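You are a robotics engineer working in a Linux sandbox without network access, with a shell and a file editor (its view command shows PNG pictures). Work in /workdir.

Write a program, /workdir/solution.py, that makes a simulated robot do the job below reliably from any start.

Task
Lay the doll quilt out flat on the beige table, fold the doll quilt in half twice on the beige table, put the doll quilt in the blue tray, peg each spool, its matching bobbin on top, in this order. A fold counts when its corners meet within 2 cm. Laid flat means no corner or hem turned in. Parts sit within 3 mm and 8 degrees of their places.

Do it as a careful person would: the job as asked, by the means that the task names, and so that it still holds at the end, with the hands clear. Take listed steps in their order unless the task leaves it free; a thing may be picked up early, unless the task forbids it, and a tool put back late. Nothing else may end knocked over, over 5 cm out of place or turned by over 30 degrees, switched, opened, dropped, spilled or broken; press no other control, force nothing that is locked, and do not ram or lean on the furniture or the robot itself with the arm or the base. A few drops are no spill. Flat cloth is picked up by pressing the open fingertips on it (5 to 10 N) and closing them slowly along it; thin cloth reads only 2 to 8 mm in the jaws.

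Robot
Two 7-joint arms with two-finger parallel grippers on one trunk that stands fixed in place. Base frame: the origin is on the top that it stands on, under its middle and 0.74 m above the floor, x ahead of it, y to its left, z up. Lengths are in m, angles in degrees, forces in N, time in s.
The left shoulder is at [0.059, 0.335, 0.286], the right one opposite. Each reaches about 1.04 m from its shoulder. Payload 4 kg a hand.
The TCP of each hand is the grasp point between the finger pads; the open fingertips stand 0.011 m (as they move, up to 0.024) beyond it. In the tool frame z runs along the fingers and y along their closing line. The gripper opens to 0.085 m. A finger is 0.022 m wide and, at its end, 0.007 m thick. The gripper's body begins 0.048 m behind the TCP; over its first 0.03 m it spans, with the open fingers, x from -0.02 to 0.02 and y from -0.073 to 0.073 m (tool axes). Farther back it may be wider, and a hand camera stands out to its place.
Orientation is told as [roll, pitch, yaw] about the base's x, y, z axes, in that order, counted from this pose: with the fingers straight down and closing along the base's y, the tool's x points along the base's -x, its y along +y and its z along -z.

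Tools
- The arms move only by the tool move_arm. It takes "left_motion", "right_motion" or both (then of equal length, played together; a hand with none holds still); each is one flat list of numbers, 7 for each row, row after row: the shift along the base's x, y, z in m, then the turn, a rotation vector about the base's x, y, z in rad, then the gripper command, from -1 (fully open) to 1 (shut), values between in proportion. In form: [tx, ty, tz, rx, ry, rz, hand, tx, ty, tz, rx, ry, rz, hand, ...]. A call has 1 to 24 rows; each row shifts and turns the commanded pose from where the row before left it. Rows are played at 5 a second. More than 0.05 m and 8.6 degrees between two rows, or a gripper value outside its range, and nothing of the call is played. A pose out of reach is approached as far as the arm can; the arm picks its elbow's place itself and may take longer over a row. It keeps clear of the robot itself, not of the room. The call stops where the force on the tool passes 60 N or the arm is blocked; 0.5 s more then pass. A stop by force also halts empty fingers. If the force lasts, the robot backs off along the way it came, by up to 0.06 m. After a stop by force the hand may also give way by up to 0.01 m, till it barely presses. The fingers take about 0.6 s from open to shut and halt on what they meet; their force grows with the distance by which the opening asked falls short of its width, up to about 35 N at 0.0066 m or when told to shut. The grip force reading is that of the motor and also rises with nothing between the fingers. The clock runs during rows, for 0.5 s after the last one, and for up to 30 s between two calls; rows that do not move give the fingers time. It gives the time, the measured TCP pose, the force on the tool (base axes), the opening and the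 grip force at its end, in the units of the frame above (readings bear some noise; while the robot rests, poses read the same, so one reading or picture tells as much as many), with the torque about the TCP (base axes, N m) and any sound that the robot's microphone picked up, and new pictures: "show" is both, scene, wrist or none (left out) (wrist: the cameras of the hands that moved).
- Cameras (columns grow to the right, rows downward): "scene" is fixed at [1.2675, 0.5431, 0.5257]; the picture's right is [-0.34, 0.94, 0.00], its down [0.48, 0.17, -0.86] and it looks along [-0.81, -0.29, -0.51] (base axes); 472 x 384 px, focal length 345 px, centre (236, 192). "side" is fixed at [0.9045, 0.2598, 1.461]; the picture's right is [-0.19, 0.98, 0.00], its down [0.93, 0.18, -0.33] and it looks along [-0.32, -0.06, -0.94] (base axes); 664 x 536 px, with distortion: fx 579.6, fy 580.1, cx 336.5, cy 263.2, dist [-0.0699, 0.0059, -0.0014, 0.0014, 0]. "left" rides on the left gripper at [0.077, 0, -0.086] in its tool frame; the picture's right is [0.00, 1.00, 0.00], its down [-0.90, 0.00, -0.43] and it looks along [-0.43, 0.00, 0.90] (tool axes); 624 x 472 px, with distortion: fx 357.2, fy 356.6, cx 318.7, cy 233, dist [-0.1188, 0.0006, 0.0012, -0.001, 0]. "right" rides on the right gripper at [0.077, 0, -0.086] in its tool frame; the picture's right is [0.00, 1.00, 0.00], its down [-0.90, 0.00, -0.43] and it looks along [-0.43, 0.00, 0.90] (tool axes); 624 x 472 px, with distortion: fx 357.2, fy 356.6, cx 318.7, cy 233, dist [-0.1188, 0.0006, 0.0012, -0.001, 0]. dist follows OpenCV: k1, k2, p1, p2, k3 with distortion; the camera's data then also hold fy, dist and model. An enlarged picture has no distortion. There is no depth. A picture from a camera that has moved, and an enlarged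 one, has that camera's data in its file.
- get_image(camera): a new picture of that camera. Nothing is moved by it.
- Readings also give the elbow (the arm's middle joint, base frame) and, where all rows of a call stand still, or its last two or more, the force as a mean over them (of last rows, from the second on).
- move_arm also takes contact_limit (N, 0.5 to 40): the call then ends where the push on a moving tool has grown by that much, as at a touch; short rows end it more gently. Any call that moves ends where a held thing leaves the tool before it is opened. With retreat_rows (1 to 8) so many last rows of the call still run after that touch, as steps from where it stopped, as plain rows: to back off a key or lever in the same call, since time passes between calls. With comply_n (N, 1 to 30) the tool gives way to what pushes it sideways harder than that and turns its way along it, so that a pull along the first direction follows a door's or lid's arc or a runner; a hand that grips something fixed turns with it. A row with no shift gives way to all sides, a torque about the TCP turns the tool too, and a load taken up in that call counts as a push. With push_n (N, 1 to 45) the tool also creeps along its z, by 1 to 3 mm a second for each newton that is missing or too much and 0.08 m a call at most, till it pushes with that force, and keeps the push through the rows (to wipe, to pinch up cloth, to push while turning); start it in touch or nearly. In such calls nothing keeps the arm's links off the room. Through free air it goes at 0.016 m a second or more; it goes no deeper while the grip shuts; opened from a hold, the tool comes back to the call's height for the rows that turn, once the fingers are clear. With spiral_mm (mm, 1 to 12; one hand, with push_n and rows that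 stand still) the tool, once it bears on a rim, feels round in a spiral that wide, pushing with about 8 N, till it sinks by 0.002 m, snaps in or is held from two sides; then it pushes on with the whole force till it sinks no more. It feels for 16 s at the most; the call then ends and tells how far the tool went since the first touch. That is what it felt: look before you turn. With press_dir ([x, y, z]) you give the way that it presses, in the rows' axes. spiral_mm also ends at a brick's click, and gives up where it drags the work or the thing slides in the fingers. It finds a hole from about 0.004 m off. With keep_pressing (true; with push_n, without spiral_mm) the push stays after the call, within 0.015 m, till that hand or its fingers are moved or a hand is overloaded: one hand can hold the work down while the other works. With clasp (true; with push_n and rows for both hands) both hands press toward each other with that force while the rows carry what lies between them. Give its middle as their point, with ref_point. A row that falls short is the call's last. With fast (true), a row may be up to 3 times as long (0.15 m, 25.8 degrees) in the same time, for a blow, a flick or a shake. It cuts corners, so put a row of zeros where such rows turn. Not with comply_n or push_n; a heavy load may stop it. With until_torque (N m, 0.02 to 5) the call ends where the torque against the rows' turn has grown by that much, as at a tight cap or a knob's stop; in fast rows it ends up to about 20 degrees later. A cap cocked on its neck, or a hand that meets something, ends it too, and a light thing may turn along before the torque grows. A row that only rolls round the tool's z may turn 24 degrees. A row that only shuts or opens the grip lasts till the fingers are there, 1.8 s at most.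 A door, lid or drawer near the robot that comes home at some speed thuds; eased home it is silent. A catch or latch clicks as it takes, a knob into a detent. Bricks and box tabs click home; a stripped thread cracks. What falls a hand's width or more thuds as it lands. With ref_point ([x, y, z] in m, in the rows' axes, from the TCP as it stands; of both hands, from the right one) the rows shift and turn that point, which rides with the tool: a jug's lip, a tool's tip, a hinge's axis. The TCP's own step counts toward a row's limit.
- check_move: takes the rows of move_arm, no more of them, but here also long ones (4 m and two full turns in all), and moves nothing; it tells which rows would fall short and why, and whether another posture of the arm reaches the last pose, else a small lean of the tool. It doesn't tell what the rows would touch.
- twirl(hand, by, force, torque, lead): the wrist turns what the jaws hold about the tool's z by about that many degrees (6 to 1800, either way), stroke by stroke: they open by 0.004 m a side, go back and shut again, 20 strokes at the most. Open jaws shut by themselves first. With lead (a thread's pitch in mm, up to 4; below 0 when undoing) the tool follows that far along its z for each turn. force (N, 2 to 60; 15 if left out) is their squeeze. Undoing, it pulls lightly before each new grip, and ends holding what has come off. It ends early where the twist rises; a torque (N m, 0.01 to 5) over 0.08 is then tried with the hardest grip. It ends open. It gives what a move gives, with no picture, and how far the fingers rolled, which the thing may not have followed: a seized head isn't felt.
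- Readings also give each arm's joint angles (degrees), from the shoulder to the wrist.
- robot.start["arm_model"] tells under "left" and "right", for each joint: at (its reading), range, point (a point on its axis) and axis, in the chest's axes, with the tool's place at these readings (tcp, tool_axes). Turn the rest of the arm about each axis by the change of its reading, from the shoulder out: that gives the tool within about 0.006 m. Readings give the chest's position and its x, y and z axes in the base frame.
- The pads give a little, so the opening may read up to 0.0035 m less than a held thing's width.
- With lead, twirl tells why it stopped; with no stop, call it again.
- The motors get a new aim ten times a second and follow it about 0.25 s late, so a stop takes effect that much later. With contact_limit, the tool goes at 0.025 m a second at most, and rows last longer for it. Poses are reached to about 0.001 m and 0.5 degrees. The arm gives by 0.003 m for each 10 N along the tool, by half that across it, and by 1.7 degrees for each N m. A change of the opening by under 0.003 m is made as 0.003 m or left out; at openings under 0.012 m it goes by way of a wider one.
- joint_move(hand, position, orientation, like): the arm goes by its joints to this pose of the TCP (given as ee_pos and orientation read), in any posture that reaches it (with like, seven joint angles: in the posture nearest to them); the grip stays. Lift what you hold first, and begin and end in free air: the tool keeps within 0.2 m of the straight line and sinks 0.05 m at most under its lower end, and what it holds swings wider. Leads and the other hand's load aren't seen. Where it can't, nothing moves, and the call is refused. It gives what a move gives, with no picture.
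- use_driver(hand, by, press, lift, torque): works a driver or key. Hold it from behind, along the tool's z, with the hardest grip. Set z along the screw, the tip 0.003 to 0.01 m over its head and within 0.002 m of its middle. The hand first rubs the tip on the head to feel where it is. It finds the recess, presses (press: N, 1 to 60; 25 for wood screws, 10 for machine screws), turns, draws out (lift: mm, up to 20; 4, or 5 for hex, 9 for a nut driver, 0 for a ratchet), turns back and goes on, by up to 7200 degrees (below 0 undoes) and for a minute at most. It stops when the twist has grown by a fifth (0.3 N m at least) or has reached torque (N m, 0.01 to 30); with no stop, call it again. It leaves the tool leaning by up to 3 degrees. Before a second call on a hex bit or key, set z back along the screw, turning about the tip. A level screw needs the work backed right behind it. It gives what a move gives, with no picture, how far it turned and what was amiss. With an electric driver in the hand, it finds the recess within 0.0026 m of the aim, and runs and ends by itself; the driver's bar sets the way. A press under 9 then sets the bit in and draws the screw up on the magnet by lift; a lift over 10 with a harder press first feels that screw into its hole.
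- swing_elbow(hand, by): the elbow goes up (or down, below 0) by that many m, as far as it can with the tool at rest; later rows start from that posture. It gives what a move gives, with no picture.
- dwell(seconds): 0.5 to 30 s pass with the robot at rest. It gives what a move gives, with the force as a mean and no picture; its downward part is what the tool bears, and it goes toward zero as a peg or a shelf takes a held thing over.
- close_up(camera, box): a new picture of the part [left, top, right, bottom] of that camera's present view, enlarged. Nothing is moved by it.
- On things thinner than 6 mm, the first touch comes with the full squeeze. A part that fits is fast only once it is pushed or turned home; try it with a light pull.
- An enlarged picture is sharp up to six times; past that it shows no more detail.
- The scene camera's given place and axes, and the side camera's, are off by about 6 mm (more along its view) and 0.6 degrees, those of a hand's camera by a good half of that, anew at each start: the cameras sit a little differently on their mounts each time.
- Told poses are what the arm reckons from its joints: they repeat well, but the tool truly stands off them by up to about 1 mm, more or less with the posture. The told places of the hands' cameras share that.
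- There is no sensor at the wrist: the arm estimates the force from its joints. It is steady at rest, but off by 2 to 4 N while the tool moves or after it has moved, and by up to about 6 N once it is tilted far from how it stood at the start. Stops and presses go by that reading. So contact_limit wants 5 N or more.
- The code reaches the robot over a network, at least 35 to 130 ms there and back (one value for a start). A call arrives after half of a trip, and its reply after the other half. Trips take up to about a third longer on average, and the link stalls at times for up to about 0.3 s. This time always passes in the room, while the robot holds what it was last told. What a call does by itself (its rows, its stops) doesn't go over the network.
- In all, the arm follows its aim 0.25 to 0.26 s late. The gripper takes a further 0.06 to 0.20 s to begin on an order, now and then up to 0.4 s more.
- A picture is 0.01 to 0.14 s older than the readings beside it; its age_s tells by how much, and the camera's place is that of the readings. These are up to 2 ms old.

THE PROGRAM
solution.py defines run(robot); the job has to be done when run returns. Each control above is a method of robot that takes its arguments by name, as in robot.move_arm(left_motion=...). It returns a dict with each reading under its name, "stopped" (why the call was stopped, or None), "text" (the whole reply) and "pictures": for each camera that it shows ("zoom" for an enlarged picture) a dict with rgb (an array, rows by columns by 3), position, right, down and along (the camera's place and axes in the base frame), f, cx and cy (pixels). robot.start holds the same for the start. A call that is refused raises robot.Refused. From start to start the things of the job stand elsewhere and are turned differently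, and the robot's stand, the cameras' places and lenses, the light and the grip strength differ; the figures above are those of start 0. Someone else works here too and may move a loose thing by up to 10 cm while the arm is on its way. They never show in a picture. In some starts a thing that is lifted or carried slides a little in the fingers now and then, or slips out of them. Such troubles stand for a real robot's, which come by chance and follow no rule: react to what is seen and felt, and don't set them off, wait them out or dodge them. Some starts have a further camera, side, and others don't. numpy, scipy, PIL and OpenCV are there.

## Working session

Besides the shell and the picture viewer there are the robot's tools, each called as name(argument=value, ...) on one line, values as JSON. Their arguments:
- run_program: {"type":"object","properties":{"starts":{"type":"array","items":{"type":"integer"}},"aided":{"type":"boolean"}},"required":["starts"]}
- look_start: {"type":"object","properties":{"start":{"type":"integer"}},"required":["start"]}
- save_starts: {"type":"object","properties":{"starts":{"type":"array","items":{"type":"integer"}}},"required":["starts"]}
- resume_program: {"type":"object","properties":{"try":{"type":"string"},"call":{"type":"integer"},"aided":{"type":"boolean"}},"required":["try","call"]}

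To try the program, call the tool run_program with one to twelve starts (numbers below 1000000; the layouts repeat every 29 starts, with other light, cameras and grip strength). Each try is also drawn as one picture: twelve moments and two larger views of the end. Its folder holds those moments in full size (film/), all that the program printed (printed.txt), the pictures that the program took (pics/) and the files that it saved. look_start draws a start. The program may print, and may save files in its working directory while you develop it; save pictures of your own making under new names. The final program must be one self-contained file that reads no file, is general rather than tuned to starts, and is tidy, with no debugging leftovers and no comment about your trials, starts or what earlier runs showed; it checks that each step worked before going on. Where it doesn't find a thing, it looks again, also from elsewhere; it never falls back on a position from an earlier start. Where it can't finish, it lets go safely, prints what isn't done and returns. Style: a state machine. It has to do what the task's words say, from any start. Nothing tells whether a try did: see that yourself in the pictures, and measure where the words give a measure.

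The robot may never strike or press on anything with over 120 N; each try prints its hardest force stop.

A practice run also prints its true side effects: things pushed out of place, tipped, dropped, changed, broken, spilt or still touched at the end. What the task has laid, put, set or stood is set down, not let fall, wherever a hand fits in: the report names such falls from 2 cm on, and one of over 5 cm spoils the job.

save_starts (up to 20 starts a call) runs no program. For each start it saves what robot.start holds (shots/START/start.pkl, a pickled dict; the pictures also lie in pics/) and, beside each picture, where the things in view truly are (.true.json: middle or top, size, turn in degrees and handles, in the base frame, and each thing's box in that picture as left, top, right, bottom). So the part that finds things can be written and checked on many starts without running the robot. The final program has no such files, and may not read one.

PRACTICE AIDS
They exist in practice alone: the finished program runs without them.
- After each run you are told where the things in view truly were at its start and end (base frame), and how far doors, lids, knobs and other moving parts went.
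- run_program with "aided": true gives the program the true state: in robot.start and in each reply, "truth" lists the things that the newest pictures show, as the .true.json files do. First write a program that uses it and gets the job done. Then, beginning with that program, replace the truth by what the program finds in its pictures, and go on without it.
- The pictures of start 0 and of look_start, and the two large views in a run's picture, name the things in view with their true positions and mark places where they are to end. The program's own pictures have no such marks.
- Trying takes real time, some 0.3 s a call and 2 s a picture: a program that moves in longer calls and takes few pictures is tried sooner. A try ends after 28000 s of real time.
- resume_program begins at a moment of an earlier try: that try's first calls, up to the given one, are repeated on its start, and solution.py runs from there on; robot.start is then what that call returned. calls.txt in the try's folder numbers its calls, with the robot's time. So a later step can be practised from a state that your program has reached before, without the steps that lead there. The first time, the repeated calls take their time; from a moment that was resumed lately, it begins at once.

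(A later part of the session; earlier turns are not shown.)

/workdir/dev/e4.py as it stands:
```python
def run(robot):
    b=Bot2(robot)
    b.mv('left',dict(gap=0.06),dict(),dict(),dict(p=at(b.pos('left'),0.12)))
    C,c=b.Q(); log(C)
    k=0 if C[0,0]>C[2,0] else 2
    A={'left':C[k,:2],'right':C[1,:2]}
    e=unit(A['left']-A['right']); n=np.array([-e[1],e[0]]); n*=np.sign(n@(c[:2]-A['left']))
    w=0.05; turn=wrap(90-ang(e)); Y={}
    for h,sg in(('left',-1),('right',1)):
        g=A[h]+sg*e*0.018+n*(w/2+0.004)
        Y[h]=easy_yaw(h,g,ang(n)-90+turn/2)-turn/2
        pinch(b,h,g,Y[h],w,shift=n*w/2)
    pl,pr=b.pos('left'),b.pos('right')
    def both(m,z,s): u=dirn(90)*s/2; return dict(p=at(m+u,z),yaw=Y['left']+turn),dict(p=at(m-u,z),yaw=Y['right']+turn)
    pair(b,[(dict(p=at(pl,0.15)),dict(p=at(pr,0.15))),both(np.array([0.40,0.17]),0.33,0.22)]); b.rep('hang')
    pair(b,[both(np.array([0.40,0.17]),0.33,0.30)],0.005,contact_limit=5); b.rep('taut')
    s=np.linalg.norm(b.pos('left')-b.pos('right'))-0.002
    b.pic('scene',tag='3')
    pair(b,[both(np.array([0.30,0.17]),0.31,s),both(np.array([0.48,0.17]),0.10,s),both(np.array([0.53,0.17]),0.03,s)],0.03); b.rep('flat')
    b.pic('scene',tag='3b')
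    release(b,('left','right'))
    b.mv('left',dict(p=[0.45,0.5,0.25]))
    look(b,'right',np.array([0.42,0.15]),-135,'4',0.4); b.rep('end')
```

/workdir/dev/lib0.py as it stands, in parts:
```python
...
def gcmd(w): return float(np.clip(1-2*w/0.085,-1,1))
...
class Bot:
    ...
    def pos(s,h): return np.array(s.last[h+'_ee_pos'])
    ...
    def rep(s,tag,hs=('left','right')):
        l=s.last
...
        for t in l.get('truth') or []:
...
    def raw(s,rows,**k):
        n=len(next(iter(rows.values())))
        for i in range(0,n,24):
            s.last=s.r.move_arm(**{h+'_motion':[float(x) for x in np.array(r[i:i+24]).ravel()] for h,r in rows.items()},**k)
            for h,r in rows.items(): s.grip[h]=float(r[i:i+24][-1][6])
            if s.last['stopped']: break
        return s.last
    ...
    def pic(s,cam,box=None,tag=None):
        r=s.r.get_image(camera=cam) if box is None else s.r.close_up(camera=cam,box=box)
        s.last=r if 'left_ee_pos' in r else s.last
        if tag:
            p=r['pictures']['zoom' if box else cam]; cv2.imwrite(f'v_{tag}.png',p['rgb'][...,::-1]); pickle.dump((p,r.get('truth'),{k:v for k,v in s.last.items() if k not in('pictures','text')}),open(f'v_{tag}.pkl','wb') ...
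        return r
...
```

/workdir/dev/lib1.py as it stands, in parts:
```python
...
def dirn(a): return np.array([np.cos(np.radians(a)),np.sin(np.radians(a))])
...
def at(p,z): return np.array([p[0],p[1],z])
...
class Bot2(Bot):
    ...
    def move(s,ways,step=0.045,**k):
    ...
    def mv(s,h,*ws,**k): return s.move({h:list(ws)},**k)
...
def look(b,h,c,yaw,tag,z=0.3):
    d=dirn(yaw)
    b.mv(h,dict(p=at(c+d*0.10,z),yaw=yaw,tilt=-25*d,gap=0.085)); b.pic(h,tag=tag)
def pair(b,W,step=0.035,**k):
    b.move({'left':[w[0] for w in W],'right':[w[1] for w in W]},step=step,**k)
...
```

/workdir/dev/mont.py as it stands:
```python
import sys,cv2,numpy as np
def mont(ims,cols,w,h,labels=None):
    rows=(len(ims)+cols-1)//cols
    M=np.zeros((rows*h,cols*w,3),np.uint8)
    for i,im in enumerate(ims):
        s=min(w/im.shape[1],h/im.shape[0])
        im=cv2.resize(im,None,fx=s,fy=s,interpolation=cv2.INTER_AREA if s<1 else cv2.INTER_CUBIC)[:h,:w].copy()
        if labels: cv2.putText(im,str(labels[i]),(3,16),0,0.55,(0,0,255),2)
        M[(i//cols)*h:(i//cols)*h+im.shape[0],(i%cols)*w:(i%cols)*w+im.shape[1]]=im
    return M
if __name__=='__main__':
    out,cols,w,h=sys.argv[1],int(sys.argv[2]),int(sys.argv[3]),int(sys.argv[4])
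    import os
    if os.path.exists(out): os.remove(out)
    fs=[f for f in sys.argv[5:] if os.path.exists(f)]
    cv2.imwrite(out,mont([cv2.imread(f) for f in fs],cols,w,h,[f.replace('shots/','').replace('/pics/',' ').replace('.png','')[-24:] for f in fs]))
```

```bash
cd /workdir; d=$(ls -d runs/008*); echo $d; python3 dev/mont.py view/a.png 3 468 354 $d/v_{3,3b,4}.png; grep -A3 'taut\|flat\|end' $d/log.txt | cut -c1-170; tail -3 $d/calls.txt
```

```text
runs/008_start5
[taut] t=43.0 real=54 stop=stopped in row 6 (left hand): the force on the tool changed by as much
     left [0.3997, 0.2968, 0.3288] [0.0, 0.0, -90.0] F [0.1, -1.2, -2.0] gap 0.0024 10.3 [13.1, 4.5, 8.4, 97.8, -0.6, 77.7, -94.6]
     right [0.399, 0.0432, 0.3286] [-0.2, -0.2, -90.3] F [-0.1, -1.9, 1.1] gap 0.0024 10.6 [37.7, 28.4, -17.6, 66.4, 8.2, 86.7, 35.9]
     Q [[0.4, 0.318, 0.303], [0.409, 0.034, 0.292], [0.416, 0.018, 0.018], [0.411, 0.3, 0.033]] 0.14 0.321
[flat] t=47.9 real=73 stop=None
     left [0.53, 0.2954, 0.0314] [0.0, 0.0, -90.0] F [-0.9, -0.1, -3.1] gap 0.0024 10.2 [8.2, 42.7, 6.3, 101.3, -7.2, 36.4, -87.7]
     right [0.5303, 0.0436, 0.0295] [0.2, 0.1, -89.8] F [-1.3, -1.1, 2.5] gap 0.0024 10.6 [31.5, 56.5, -14.2, 70.5, 14.6, 54.5, 42.3]
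     Q [[0.531, 0.316, 0.006], [0.531, 0.044, 0.001], [0.313, 0.013, 0.002], [0.288, 0.291, 0.001]] 0.71 0.036
--
[end] t=55.1 real=90 stop=None
     left [0.4502, 0.5001, 0.25] [0.0, 0.0, -90.0] F [0.3, -1.1, -2.7] gap 0.0598 0.0 [-13.8, 19.0, 13.5, 94.7, -4.7, 66.9, -61.5]
     right [0.35, 0.0788, 0.4002] [-0.2, 25.2, -135.0] F [-0.6, -0.8, 2.8] gap 0.0853 0.0 [47.8, 8.4, -11.8, 85.8, 8.5, 61.6, -16.5]
     Q [[0.521, 0.314, 0.004], [0.531, 0.045, 0.001], [0.313, 0.013, 0.002], [0.288, 0.291, 0.001]] 0.73 0.035
22 52.7 s move_arm
23 55.1 s move_arm
24 55.2 s get_image
```

View /workdir/view/a.png

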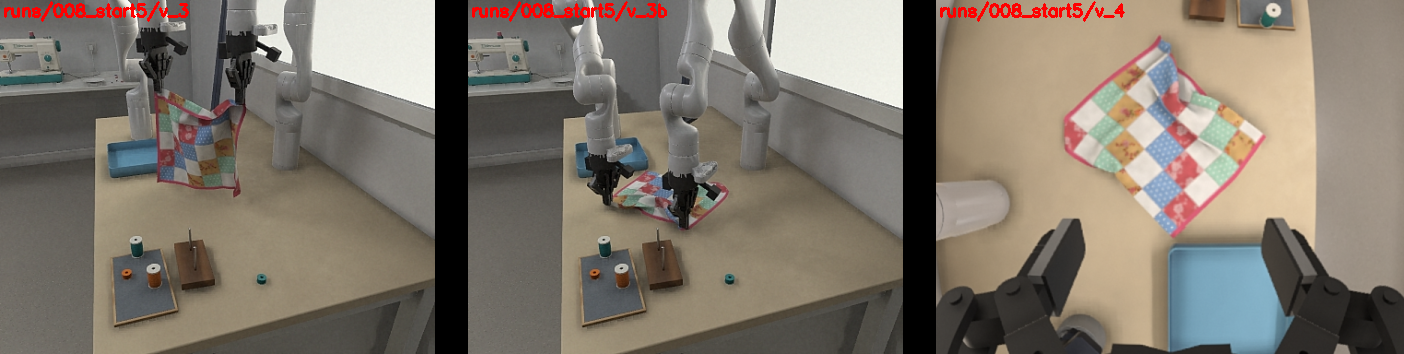

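```bash
cd /workdir; python3 - <<'E'
s=open('dev/e4.py').read()
s=s.replace("0.33,0.22)","0.36,0.235)").replace("0.33,0.30)],0.005,contact_limit=5","0.36,0.30)],0.005,contact_limit=9")
s=s.replace("both(np.array([0.30,0.17]),0.31,s),both(np.array([0.48,0.17]),0.10,s),both(np.array([0.53,0.17]),0.03,s)","both(np.array([0.27,0.13]),0.35,s),both(np.array([0.30,0.14]),0.30,s),both(np.array([0.50,0.16]),0.10,s),both(np.array([0.55,0.16]),0.03,s)")
open('dev/e4.py','w').write(s)
E
cat dev/lib0.py dev/lib1.py dev/e4.py > solution.py
```

```text
(no output)
```

resume_program(try="runs/006_start5", call=8, aided=true)

```text
start 5: the program ran to its end; ended at 55 s after 16 calls; force stops 0; side effects: none; picture: runs/009_start5/film.png
truly, at the start (base frame, m): doll quilt middle [0.518, 0.475, 0.017], its own corners [[0.559, 0.481, 0.001], [0.547, 0.397, 0.001], [0.402, 0.548, 0.001], [0.576, 0.619, 0.002]], 29% lying open; beige table top [0.172, 0.082, 0.0], turned 45.0 degrees; basket top [0.269, -0.157, 0.004], turned 45.0 degrees; peg stand middle [0.685, 0.319, 0.042], turned 40.0 degrees; teal quilting spool middle [0.717, 0.188, 0.03], turned 56.0 degrees; teal bobbin middle [0.655, 0.472, 0.006], turned 141.0 degrees; orange quilting spool middle [0.776, 0.282, 0.03], turned 45.0 degrees; orange bobbin middle [0.784, 0.214, 0.014], turned 45.0 degrees; blue tray middle [0.269, -0.157, 0.02], turned 45.0 degrees
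truly, at the end (base frame, m): doll quilt middle [0.434, 0.153, 0.002], its own corners [[0.577, 0.316, 0.001], [0.603, 0.003, 0.009], [0.307, -0.017, 0.001], [0.267, 0.314, 0.003]], 91% lying open; beige table top [0.172, 0.082, 0.0], turned 45.0 degrees; basket top [0.269, -0.157, 0.004], turned 45.0 degrees; peg stand middle [0.685, 0.319, 0.042], turned 40.0 degrees; teal quilting spool middle [0.717, 0.188, 0.03], turned 56.0 degrees; teal bobbin middle [0.655, 0.472, 0.006], turned 141.0 degrees; orange quilting spool middle [0.776, 0.282, 0.03], turned 45.0 degrees; orange bobbin middle [0.784, 0.214, 0.014], turned 45.0 degrees
```

```bash
cd /workdir; d=$(ls -d runs/009*); echo $d; python3 dev/mont.py view/a.png 3 468 354 $d/v_{3,3b,4}.png; grep -A3 'taut\|flat\|end' $d/log.txt | cut -c1-170; tail -1 $d/calls.txt
```

```text
runs/009_start5
[taut] t=44.1 real=61 stop=None
     left [0.4, 0.3193, 0.3591] [0.1, -0.1, -89.7] F [0.6, -3.5, -3.1] gap 0.0024 6.3 [10.4, 3.5, 9.6, 93.3, -0.6, 83.1, -91.0]
     right [0.4, 0.0216, 0.3601] [-0.2, 0.2, -90.0] F [0.5, 3.0, 2.0] gap 0.002 9.5 [35.6, 25.7, -17.5, 64.8, 7.2, 90.5, 38.7]
     Q [[0.407, 0.337, 0.319], [0.417, 0.006, 0.33], [0.407, 0.001, 0.05], [0.405, 0.327, 0.052]] 0.06 0.352
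[flat] t=48.9 real=75 stop=None
     left [0.5506, 0.3084, 0.0299] [-0.5, 0.2, -90.2] F [-1.5, -3.7, -1.5] gap 0.0024 7.2 [6.0, 44.8, 5.6, 96.5, -6.0, 39.5, -87.2]
     right [0.5505, 0.0116, 0.0298] [0.2, -0.1, -90.0] F [-0.1, 0.8, 2.9] gap 0.0024 9.2 [28.8, 56.0, -12.3, 71.2, 12.8, 54.1, 46.8]
     Q [[0.563, 0.322, 0.001], [0.568, -0.003, 0.011], [0.307, -0.017, 0.001], [0.267, 0.314, 0.003]] 0.86 0.026
--
[end] t=55.2 real=89 stop=None
     left [0.4497, 0.5001, 0.2489] [0.1, -0.3, -90.1] F [-0.4, -1.7, -2.0] gap 0.0598 0.2 [-15.3, 19.0, 11.8, 94.8, -4.5, 66.8, -61.7]
     right [0.3482, 0.079, 0.4001] [0.1, 25.1, -134.6] F [-0.9, -1.7, 3.6] gap 0.0853 0.0 [49.1, 8.4, -10.6, 85.7, 8.5, 61.8, -16.3]
     Q [[0.577, 0.316, 0.001], [0.603, 0.003, 0.009], [0.307, -0.017, 0.001], [0.267, 0.314, 0.003]] 0.91 0.026
24 55.4 s get_image
```

View /workdir/view/a.png

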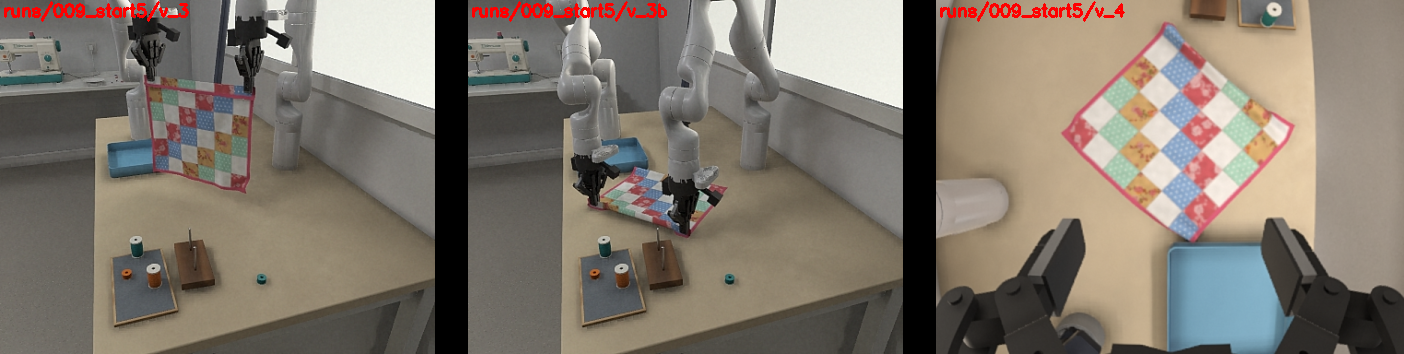

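```bash
cd /workdir; cat runs/009_start5/calls.txt | tail -9; cat >> dev/lib1.py <<'E'
HS=('left','right')
def spread(b,hs,out,w=0.06,f=5,n=4,extra=0.0):
    b.move({h:[dict(p=at(b.pos(h),0.015))] for h in hs},step=0.005,contact_limit=5)
    b.raw({h:[[*(out[h]*(w/2+extra)/n),0,0,0,0,x] for x in np.linspace(1,gcmd(w),n+1)[1:]] for h in hs},push_n=f); b.rep('spread')
    b.move({h:[dict(p=at(b.pos(h),0.12))] for h in hs})
def pinch2(b,G,Y,shift,w=0.05,n=4,f=7):
    b.move({h:[dict(p=at(G[h],0.10),yaw=Y[h],gap=w),dict(p=at(G[h],0.031))] for h in G})
    b.move({h:[dict(p=at(G[h],0.005))] for h in G},step=0.005,contact_limit=6); b.rep('touch')
    b.raw({h:[[*(shift[h]/n),0,0,0,0,x] for x in np.linspace(b.grip[h],1,n+1)[1:]]+[[0,0,0,0,0,0,1]] for h in G},push_n=f); b.rep('closed')
E
cat > dev/e4.py <<'E'
def run(robot):
    b=Bot2(robot)
    s=np.linalg.norm(b.pos('left')-b.pos('right'))+0.002
    def both(m,z,s): u=dirn(90)*s/2; return dict(p=at(m+u,z)),dict(p=at(m-u,z))
    pair(b,[both(np.array([0.27,0.17]),0.36,s),both(np.array([0.30,0.18]),0.30,s),both(np.array([0.50,0.19]),0.10,s),both(np.array([0.545,0.19]),0.05,s),both(np.array([0.55,0.19]),0.033,s)],0.03); b.rep('flat')
    b.pic('left',tag='1');b.pic('right',tag='2')
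    spread(b,HS,{h:np.array([1.,0]) for h in HS})
    b.mv('left',dict(p=[0.45,0.5,0.25]))
    look(b,'right',np.array([0.42,0.15]),-135,'4',0.4); b.rep('end')
E
cat dev/lib0.py dev/lib1.py dev/e4.py > solution.py
```

```text
16 42.1 s move_arm
17 44.1 s move_arm
18 44.2 s get_image
19 48.9 s move_arm
20 49.0 s get_image
21 51.0 s move_arm
22 52.8 s move_arm
23 55.2 s move_arm
24 55.4 s get_image
```

resume_program(try="runs/009_start5", call=18, aided=true)

```text
start 5: the program ran to its end; ended at 58 s after 9 calls; force stops 0; side effects: none; picture: runs/010_start5/film.png
truly, at the start (base frame, m): doll quilt middle [0.518, 0.475, 0.017], its own corners [[0.559, 0.481, 0.001], [0.547, 0.397, 0.001], [0.402, 0.548, 0.001], [0.576, 0.619, 0.002]], 29% lying open; beige table top [0.172, 0.082, 0.0], turned 45.0 degrees; basket top [0.269, -0.157, 0.004], turned 45.0 degrees; peg stand middle [0.685, 0.319, 0.042], turned 40.0 degrees; teal quilting spool middle [0.717, 0.188, 0.03], turned 56.0 degrees; teal bobbin middle [0.655, 0.472, 0.006], turned 141.0 degrees; orange quilting spool middle [0.776, 0.282, 0.03], turned 45.0 degrees; orange bobbin middle [0.784, 0.214, 0.014], turned 45.0 degrees; blue tray middle [0.269, -0.157, 0.02], turned 45.0 degrees
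truly, at the end (base frame, m): doll quilt middle [0.446, 0.181, 0.002], its own corners [[0.597, 0.341, 0.001], [0.614, 0.033, 0.009], [0.283, 0.013, 0.001], [0.284, 0.345, 0.003]], 92% lying open; beige table top [0.172, 0.082, 0.0], turned 45.0 degrees; basket top [0.269, -0.157, 0.004], turned 45.0 degrees; peg stand middle [0.685, 0.319, 0.042], turned 40.0 degrees; teal quilting spool middle [0.717, 0.188, 0.03], turned 56.0 degrees; teal bobbin middle [0.655, 0.472, 0.006], turned 141.0 degrees; orange quilting spool middle [0.776, 0.282, 0.03], turned 45.0 degrees; orange bobbin middle [0.784, 0.214, 0.014], turned 45.0 degrees
```

```bash
cd /workdir; d=$(ls -d runs/010*); echo $d; python3 dev/mont.py view/a.png 3 520 393 $d/v_{1,2,4}.png; grep -A3 'spread\|flat\|end' $d/log.txt | cut -c1-130; tail -1 $d/calls.txt
```

```text
runs/010_start5
[flat] t=49.3 real=14 stop=None
     left [0.55, 0.3391, 0.0339] [-0.3, -0.1, -89.9] F [-0.3, -3.1, -2.3] gap 0.0024 6.9 [3.9, 44.2, 8.2, 96.9, -9.0, 39.8, -81.2]
     right [0.55, 0.0406, 0.0326] [0.2, 0.1, -90.0] F [-0.1, 0.9, 3.7] gap 0.0024 9.4 [30.4, 57.8, -14.2, 66.7, 14.4, 56.9, 44.0]
     Q [[0.563, 0.356, 0.001], [0.568, 0.024, 0.011], [0.284, 0.014, 0.001], [0.284, 0.345, 0.003]] 0.83 0.03
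[spread] t=52.2 real=26 stop=None
     left [0.58, 0.3406, 0.0268] [-0.2, -0.1, -89.8] F [-0.5, -1.8, -3.3] gap 0.0598 0.0 [3.8, 47.6, 8.5, 90.6, -9.4, 42.7, -81.2]
     right [0.5803, 0.0387, 0.027] [0.0, -0.2, -89.9] F [-2.2, -1.8, 1.6] gap 0.0598 0.1 [29.4, 61.4, -14.2, 59.2, 14.4, 61.0, 46.
     Q [[0.597, 0.341, 0.001], [0.615, 0.033, 0.008], [0.283, 0.013, 0.001], [0.284, 0.345, 0.003]] 0.92 0.027
[end] t=57.8 real=33 stop=None
     left [0.4506, 0.5003, 0.2493] [0.0, -0.1, -89.9] F [-0.1, -1.0, -2.3] gap 0.0598 0.0 [-13.0, 19.1, 14.8, 94.7, -5.3, 66.9, -6
     right [0.3493, 0.0793, 0.3994] [0.1, 25.3, -134.9] F [0.5, -0.8, 1.0] gap 0.0847 0.0 [47.9, 8.5, -12.2, 85.9, 9.1, 61.5, -17.
     Q [[0.597, 0.341, 0.001], [0.614, 0.033, 0.009], [0.283, 0.013, 0.001], [0.284, 0.345, 0.003]] 0.92 0.027
27 57.9 s get_image
```

View /workdir/view/a.png

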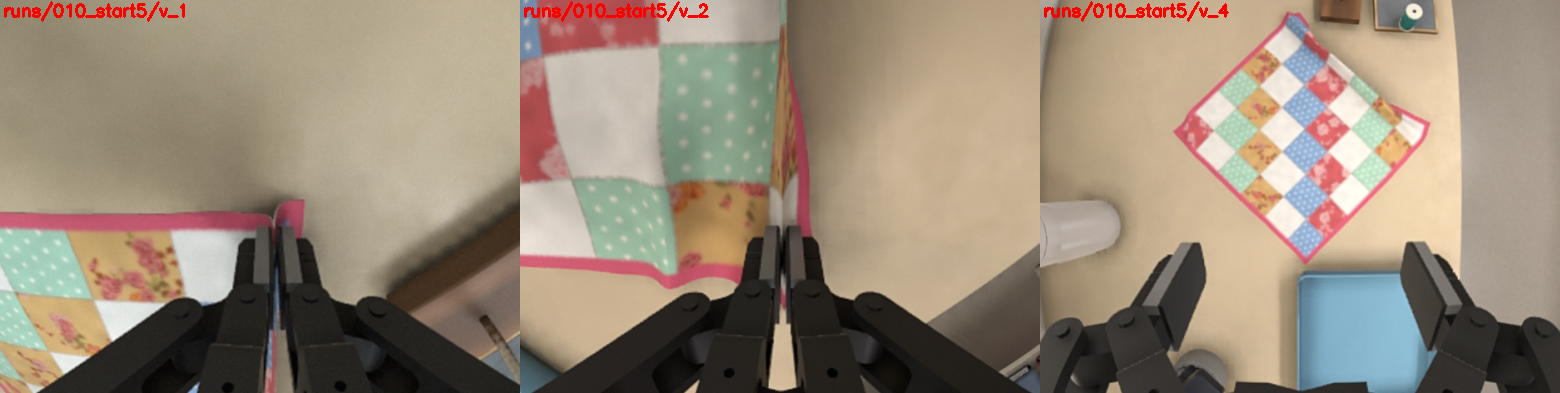

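```bash
cd /workdir; ls; ls dev runs; cat dev/lib0.py dev/lib1.py dev/e4.py
```

```text
dev
pics
runs
shots
solution.py
start0
view
dev:
e1.py
e2.py
e3.py
e4.py
lib0.py
lib1.py
mont.py
summ.py
summ2.py

runs:
003_start0
004_start1
004_start14
004_start18
004_start4
005_start1
005_start14
005_start18
005_start2
005_start23
005_start25
005_start3
005_start4
005_start5
005_start6
005_start8
005_start9
006_start1
006_start25
006_start3
006_start4
006_start5
006_start8
007_start5
008_start5
009_start5
010_start5
import numpy as np, cv2, time, pickle
from scipy.spatial.transform import Rotation as Rot
DOWN=np.diag([-1.,1.,-1.])
def orient(yaw,lean=0.,roll=0.):
    # lean>0: fingers tip toward the camera's side, so the camera comes over the tips
    return Rot.from_euler('z',yaw,degrees=True).as_matrix()@Rot.from_euler('yx',[lean,roll],degrees=True).as_matrix()@DOWN
def gcmd(w): return float(np.clip(1-2*w/0.085,-1,1))
BASE={'left':np.array([0.06,0.33]),'right':np.array([0.06,-0.33])}
LOG=open('log.txt','w')
def log(*a): print(*a,file=LOG,flush=True)
class Bot:
    def __init__(s,robot):
        s.r=robot; s.last=robot.start; s.grip={h:(-1. if robot.start[h+'_finger_gap']>0.08 else 1. if robot.start[h+'_finger_gap']<0.012 else gcmd(robot.start[h+'_finger_gap'])) for h in('left','right')}; s.t0=time.time(); s.n=0
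    def pos(s,h): return np.array(s.last[h+'_ee_pos'])
    def rot(s,h): return Rot.from_euler('xyz',s.last[h+'_orientation'],degrees=True).as_matrix()@DOWN
    def rep(s,tag,hs=('left','right')):
        l=s.last
        log(f"[{tag}] t={l['time_s']:.1f} real={time.time()-s.t0:.0f} stop={str(l['stopped'])[:70]}")
        for h in hs: log('    ',h,l[h+'_ee_pos'],l[h+'_orientation'],'F',l[h+'_ft_force'],'gap',l[h+'_finger_gap'],l[h+'_finger_force'],l[h+'_joint angles'])
        for t in l.get('truth') or []:
            if isinstance(t,dict) and t['name']=='doll quilt': log('     Q',t.get('own_corners'),t.get('lies_open'),t.get('top_z'))
    def raw(s,rows,**k):
        n=len(next(iter(rows.values())))
        for i in range(0,n,24):
            s.last=s.r.move_arm(**{h+'_motion':[float(x) for x in np.array(r[i:i+24]).ravel()] for h,r in rows.items()},**k)
            for h,r in rows.items(): s.grip[h]=float(r[i:i+24][-1][6])
            if s.last['stopped']: break
        return s.last
    def path(s,ways,step=0.04,**k):
        # ways: {hand:[(pos,R or None,grip or None[,turn]),...]}
        cur={h:(s.pos(h),s.rot(h),s.grip[h]) for h in ways}; rows={h:[] for h in ways}
        for i in range(len(next(iter(ways.values())))):
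            seg={};n=1
            for h in ways:
                w=ways[h][i];p0,R0,g0=cur[h]
                p=p0 if w[0] is None else np.array(w[0],float);R=R0 if w[1] is None else w[1];g=g0 if w[2] is None else w[2]
                rv=Rot.from_matrix(R@R0.T).as_rotvec()
                n=max(n,int(np.ceil(np.linalg.norm(p-p0)/step-1e-6)),int(np.ceil(np.linalg.norm(rv)/np.radians(8.4))))
                seg[h]=(p-p0,rv,g);cur[h]=(p,R,g)
            for h in ways:
                d,rv,g=seg[h]
                rows[h]+=[[*(d/n),*(rv/n),g]]*n
        return s.raw(rows,**k)
    def go(s,h,p=None,R=None,g=None,step=0.04,**k): return s.path({h:[(p,R,g)]},step,**k)
    def yaw(s,h):
        y=s.rot(h)[:,1]; return np.degrees(np.arctan2(-y[0],y[1]))
    def fly(s,h,p,yaw,lean=0,g=None):
        p0=s.pos(h);p=np.array(p,float);y0=s.yaw(h)
        az=lambda q:np.degrees(np.arctan2(*(q[:2]-BASE[h])[::-1]))
        sg=-1 if h=='left' else 1
        j7=s.last[h+'_joint angles'][6]
        d=(yaw-y0+180)%360-180
        d=min((d,d+360,d-360),key=lambda d:abs(j7+sg*(d-(az(p)-az(p0)))))
        z=s.rot(h)[:,2]; l0=np.degrees(np.arcsin(-(z[0]*np.cos(np.radians(y0))+z[1]*np.sin(np.radians(y0)))))
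        n=int(max(np.linalg.norm(p-p0)/0.048,np.hypot(d,lean-l0)/8.2))+1
        return s.path({h:[(p0+(p-p0)*t,orient(y0+d*t,l0+(lean-l0)*t),g) for t in np.linspace(0,1,n+1)[1:]]},0.05)
    def pic(s,cam,box=None,tag=None):
        r=s.r.get_image(camera=cam) if box is None else s.r.close_up(camera=cam,box=box)
        s.last=r if 'left_ee_pos' in r else s.last
        if tag:
            p=r['pictures']['zoom' if box else cam]; cv2.imwrite(f'v_{tag}.png',p['rgb'][...,::-1]); pickle.dump((p,r.get('truth'),{k:v for k,v in s.last.items() if k not in('pictures','text')}),open(f'v_{tag}.pkl','wb'))
        return r
def truth(r,name):
    T=r.get('truth')
    if isinstance(T,dict): T=T.get('things')
    for t in T or []:
        if t['name']==name: return t
IDS={(0.4548, 0.5577, 0.2797): 0, (0.4599, 0.618, 0.3071): 1, (0.4303, 0.5805, 0.3442): 2, (0.4497, 0.5043, 0.3022): 3, (0.4461, 0.4802, 0.3335): 4, (0.5015, 0.5656, 0.2689): 5, (0.4216, 0.4398, 0.2623): 6, (0.386, 0.4956, 0.3276): 7, (0.4432, 0.5073, 0.3465): 8, (0.3969, 0.4578, 0.3099): 9, (0.4316, 0.6051, 0.2877): 10, (0.3569, 0.5156, 0.354): 11, (0.3632, 0.5564, 0.3558): 12, (0.4021, 0.487, 0.2978): 13, (0.4739, 0.5787, 0.2799): 14, (0.4178, 0.4671, 0.3539): 15, (0.4455, 0.6061, 0.2631): 16, (0.4716, 0.5288, 0.2488): 17, (0.4661, 0.5905, 0.2528): 18, (0.4838, 0.5521, 0.3075): 19, (0.4976, 0.5326, 0.2793): 20, (0.3921, 0.4519, 0.351): 21, (0.4062, 0.5198, 0.3236): 22, (0.4607, 0.5301, 0.293): 23, (0.4315, 0.4691, 0.3479): 24, (0.4086, 0.4493, 0.2733): 25, (0.3676, 0.5165, 0.3422): 26, (0.3503, 0.5204, 0.3448): 27, (0.4158, 0.4696, 0.2796): 28, (0.4948, 0.5153, 0.2771): 29, (0.4484, 0.4867, 0.3361): 30, (0.4388, 0.4713, 0.2825): 31}
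def start_id(robot): return IDS.get(tuple(robot.start['left_ee_pos']),-1)
SHOULDER={'left':np.array([0.06,0.33,0.286]),'right':np.array([0.06,-0.33,0.286])}
def unit(v): v=np.asarray(v,float); return v/max(np.linalg.norm(v),1e-9)
def ang(v): return float(np.degrees(np.arctan2(v[1],v[0])))
def dirn(a): return np.array([np.cos(np.radians(a)),np.sin(np.radians(a))])
def wrap(a): return (a+180)%360-180
def at(p,z): return np.array([p[0],p[1],z])
def az(h,p): return ang(np.asarray(p)[:2]-SHOULDER[h][:2])
def needed_lean(h,p):
    r=np.linalg.norm(p[:2]-SHOULDER[h][:2])
    for lean in np.arange(0,75,1.):
        wr,wz=r-0.309*np.sin(np.radians(lean)),p[2]+0.309*np.cos(np.radians(lean))-0.286
        d=np.hypot(wr,wz)
        if d>0.705: continue
        fore=np.degrees(np.arctan2(wz,wr)-np.arccos(np.clip((d*d+0.314**2-0.421**2)/(2*d*0.314),-1,1)))
        if 90+fore-lean<104: return lean
    return 75.
def pose_rot(yaw,tilt):
    # tilt: 2-vector, degrees, way the fingers point off vertical
    return Rot.from_rotvec(np.radians([tilt[1],-tilt[0],0])).as_matrix()@orient(yaw)
class Bot2(Bot):
    def state(s,h):
        R=s.rot(h);z=R[:,2];p=s.pos(h)
        tilt=unit(z[:2])*np.degrees(np.arccos(np.clip(-z[2],-1,1)))
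        y=(Rot.from_rotvec(np.radians([tilt[1],-tilt[0],0])).as_matrix().T@R)[:,1]
        yaw=ang([y[1],-y[0]]); guess=az(h,p)+180+s.last[h+'_joint angles'][6]*(-1 if h=='left' else 1)
        return np.array([*p,guess+wrap(yaw-guess),*tilt])
    def move(s,ways,step=0.045,**k):
        # ways: {hand:[dict(p,yaw,tilt,gap)]}
        cur={h:s.state(h) for h in ways}; rows={h:[] for h in ways}; grip={h:s.grip[h] for h in ways}; Rc={h:s.rot(h) for h in ways}
        for i in range(len(next(iter(ways.values())))):
            goal={};n=1
            for h in ways:
                w=ways[h][i];p=np.array(w.get('p',cur[h][:3]),float);mid=az(h,p)+180
                yaw=mid+wrap(w['yaw']-mid) if 'yaw' in w else cur[h][3]
                tilt=w['tilt'] if 'tilt' in w else needed_lean(h,p)*dirn(az(h,p))
                goal[h]=np.array([*p,yaw,*tilt]);d=goal[h]-cur[h]
                if 'gap' in w: grip[h]=gcmd(w['gap'])
                n=max(n,int(np.ceil(np.linalg.norm(d[:3])/step-1e-6)),int(np.ceil(np.hypot(d[3],np.linalg.norm(d[4:]))*1.08/8.4)))
            for h in ways:
                for t in np.linspace(0,1,n+1)[1:]:
                    q=cur[h]+(goal[h]-cur[h])*t;R=pose_rot(q[3],q[4:]);rv=Rot.from_matrix(R@Rc[h].T).as_rotvec();Rc[h]=R
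                    rows[h].append([*((goal[h]-cur[h])[:3]/n),*rv,grip[h]])
                cur[h]=goal[h]
        return s.raw(rows,**k)
    def mv(s,h,*ws,**k): return s.move({h:list(ws)},**k)
    def Q(s):
        q=truth(s.last,'doll quilt')
        for c in('scene','side'):
            if q is None: q=truth(s.r.get_image(camera=c),'doll quilt')
        return np.array(q['own_corners']),np.array(q['centre'])
def easy_yaw(h,p,yaw):
    mid=az(h,p)+180
    return yaw if abs(wrap(yaw-mid))<=90 else yaw+180
def pinch(b,h,g,yaw,w=0.06,n=5,shift=(0,0),f=7):
    b.mv(h,dict(p=at(g,0.07),yaw=yaw,gap=w),dict(p=at(g,0.033)))
    b.mv(h,dict(p=at(g,0.005)),step=0.005,contact_limit=6); b.rep('touch',[h])
    b.raw({h:[[shift[0]/(n-1),shift[1]/(n-1),0,0,0,0,x] for x in np.linspace(b.grip[h],1,n)[1:]]+[[0,0,0,0,0,0,1]]},push_n=f); b.rep('closed',[h])
def look(b,h,c,yaw,tag,z=0.3):
    d=dirn(yaw)
    b.mv(h,dict(p=at(c+d*0.10,z),yaw=yaw,tilt=-25*d,gap=0.085)); b.pic(h,tag=tag)
def pair(b,W,step=0.035,**k):
    b.move({'left':[w[0] for w in W],'right':[w[1] for w in W]},step=step,**k)
def release(b,hs,gap=0.06,z=0.12):
    b.move({h:[dict(gap=gap),dict(),dict(),dict(),dict(p=at(b.pos(h),z))] for h in hs}); b.rep('released')
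HS=('left','right')
def spread(b,hs,out,w=0.06,f=5,n=4,extra=0.0):
    b.move({h:[dict(p=at(b.pos(h),0.015))] for h in hs},step=0.005,contact_limit=5)
    b.raw({h:[[*(out[h]*(w/2+extra)/n),0,0,0,0,x] for x in np.linspace(1,gcmd(w),n+1)[1:]] for h in hs},push_n=f); b.rep('spread')
    b.move({h:[dict(p=at(b.pos(h),0.12))] for h in hs})
def pinch2(b,G,Y,shift,w=0.05,n=4,f=7):
    b.move({h:[dict(p=at(G[h],0.10),yaw=Y[h],gap=w),dict(p=at(G[h],0.031))] for h in G})
    b.move({h:[dict(p=at(G[h],0.005))] for h in G},step=0.005,contact_limit=6); b.rep('touch')
    b.raw({h:[[*(shift[h]/n),0,0,0,0,x] for x in np.linspace(b.grip[h],1,n+1)[1:]]+[[0,0,0,0,0,0,1]] for h in G},push_n=f); b.rep('closed')
def run(robot):
    b=Bot2(robot)
    s=np.linalg.norm(b.pos('left')-b.pos('right'))+0.002
    def both(m,z,s): u=dirn(90)*s/2; return dict(p=at(m+u,z)),dict(p=at(m-u,z))
    pair(b,[both(np.array([0.27,0.17]),0.36,s),both(np.array([0.30,0.18]),0.30,s),both(np.array([0.50,0.19]),0.10,s),both(np.array([0.545,0.19]),0.05,s),both(np.array([0.55,0.19]),0.033,s)],0.03); b.rep('flat')
    b.pic('left',tag='1');b.pic('right',tag='2')
    spread(b,HS,{h:np.array([1.,0]) for h in HS})
    b.mv('left',dict(p=[0.45,0.5,0.25]))
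    look(b,'right',np.array([0.42,0.15]),-135,'4',0.4); b.rep('end')
```

```bash
cd /workdir; python3 dev/mont.py view/a.png 3 624 472 runs/010_start5/v_1.png runs/010_start5/v_2.png runs/010_start5/v_4.png start0/pics/000_scene.png start0/pics/000_left.png start0/pics/000_right.png; cat runs/010_start5/log.txt; cat runs/010_start5/calls.txt | cut -c1-150; cat shots/0/pics/000_scene.true.json | head -100
```

```text
[flat] t=49.3 real=14 stop=None
     left [0.55, 0.3391, 0.0339] [-0.3, -0.1, -89.9] F [-0.3, -3.1, -2.3] gap 0.0024 6.9 [3.9, 44.2, 8.2, 96.9, -9.0, 39.8, -81.2]
     right [0.55, 0.0406, 0.0326] [0.2, 0.1, -90.0] F [-0.1, 0.9, 3.7] gap 0.0024 9.4 [30.4, 57.8, -14.2, 66.7, 14.4, 56.9, 44.0]
     Q [[0.563, 0.356, 0.001], [0.568, 0.024, 0.011], [0.284, 0.014, 0.001], [0.284, 0.345, 0.003]] 0.83 0.03
[spread] t=52.2 real=26 stop=None
     left [0.58, 0.3406, 0.0268] [-0.2, -0.1, -89.8] F [-0.5, -1.8, -3.3] gap 0.0598 0.0 [3.8, 47.6, 8.5, 90.6, -9.4, 42.7, -81.2]
     right [0.5803, 0.0387, 0.027] [0.0, -0.2, -89.9] F [-2.2, -1.8, 1.6] gap 0.0598 0.1 [29.4, 61.4, -14.2, 59.2, 14.4, 61.0, 46.7]
     Q [[0.597, 0.341, 0.001], [0.615, 0.033, 0.008], [0.283, 0.013, 0.001], [0.284, 0.345, 0.003]] 0.92 0.027
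[end] t=57.8 real=33 stop=None
     left [0.4506, 0.5003, 0.2493] [0.0, -0.1, -89.9] F [-0.1, -1.0, -2.3] gap 0.0598 0.0 [-13.0, 19.1, 14.8, 94.7, -5.3, 66.9, -61.1]
     right [0.3493, 0.0793, 0.3994] [0.1, 25.3, -134.9] F [0.5, -0.8, 1.0] gap 0.0847 0.0 [47.9, 8.5, -12.2, 85.9, 9.1, 61.5, -17.0]
     Q [[0.597, 0.341, 0.001], [0.614, 0.033, 0.009], [0.283, 0.013, 0.001], [0.284, 0.345, 0.003]] 0.92 0.027
1 5.4 s move_arm
2 6.8 s move_arm
3 8.4 s move_arm
4 11.4 s move_arm
5 16.8 s move_arm
6 20.6 s move_arm
7 24.8 s move_arm
8 24.9 s get_image
9 26.5 s move_arm
10 29.3 s move_arm
11 30.8 s move_arm
12 33.0 s move_arm
13 35.0 s move_arm
14 36.5 s move_arm
15 38.1 s move_arm
16 42.1 s move_arm
17 44.1 s move_arm
18 44.2 s get_image
19 49.3 s move_arm
20 49.4 s get_image
21 49.5 s get_image
22 50.8 s move_arm
23 52.2 s move_arm
24 53.4 s move_arm
25 55.2 s move_arm
26 57.8 s move_arm
27 57.9 s get_image
{"time_s": 0.0, "things": [{"name": "doll quilt", "centre": [0.53, 0.477, 0.019], "corners": [[0.568, 0.377, 0.004], [0.616, 0.482, 0.009], [0.497, 0.623, 0.001], [0.403, 0.528, 0.021]], "top_z": 0.066, "own_corners": [[0.569, 0.499, 0.003], [0.582, 0.421, 0.001], [0.423, 0.541, 0.001], [0.497, 0.623, 0.001]], "lies_open": 0.26, "box": [266, 193, 367, 241]}, {"name": "beige table", "top": [0.172, 0.082, 0.0], "size": [1.42, 0.8], "yaw": 45.0}, {"name": "basket", "top": [0.26, -0.167, 0.004], "size": [0.239, 0.239], "yaw": 35.0}, {"name": "peg stand", "centre": [0.693, 0.369, 0.042], "size": [0.14, 0.07, 0.083], "yaw": 70.0, "tilt": 0, "foot_top_z": [0.0, 0.083], "box": [215, 218, 283, 275]}, {"name": "teal quilting spool", "centre": [0.627, 0.167, 0.022], "size": [0.028, 0.027, 0.044], "yaw": -77.0, "tilt": 0, "foot_top_z": [0.0, 0.044], "box": [175, 203, 188, 224]}, {"name":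 "teal bobbin", "centre": [0.885, 0.338, 0.006], "size": [0.02, 0.019, 0.012], "yaw": -5.0, "tilt": 0, "foot_top_z": [0.0, 0.012], "box": [194, 306, 206, 320]}, {"name": "orange quilting spool", "centre": [0.774, 0.284, 0.03], "size": [0.028, 0.027, 0.044], "yaw": 47.0, "tilt": 0, "foot_top_z": [0.008, 0.052], "box": [191, 246, 206, 270]}, {"name": "orange bobbin", "centre": [0.785, 0.217, 0.014], "size": [0.02, 0.019, 0.012], "yaw": 47.0, "tilt": 0, "foot_top_z": [0.008, 0.02], "box": [163, 255, 173, 265]}, {"name": "blue tray", "centre": [0.26, -0.167, 0.02], "size": [0.245, 0.245, 0.04], "yaw": 35.0, "tilt": 0, "foot_top_z": [0.0, 0.04], "box": [110, 125, 184, 166]}]}
```

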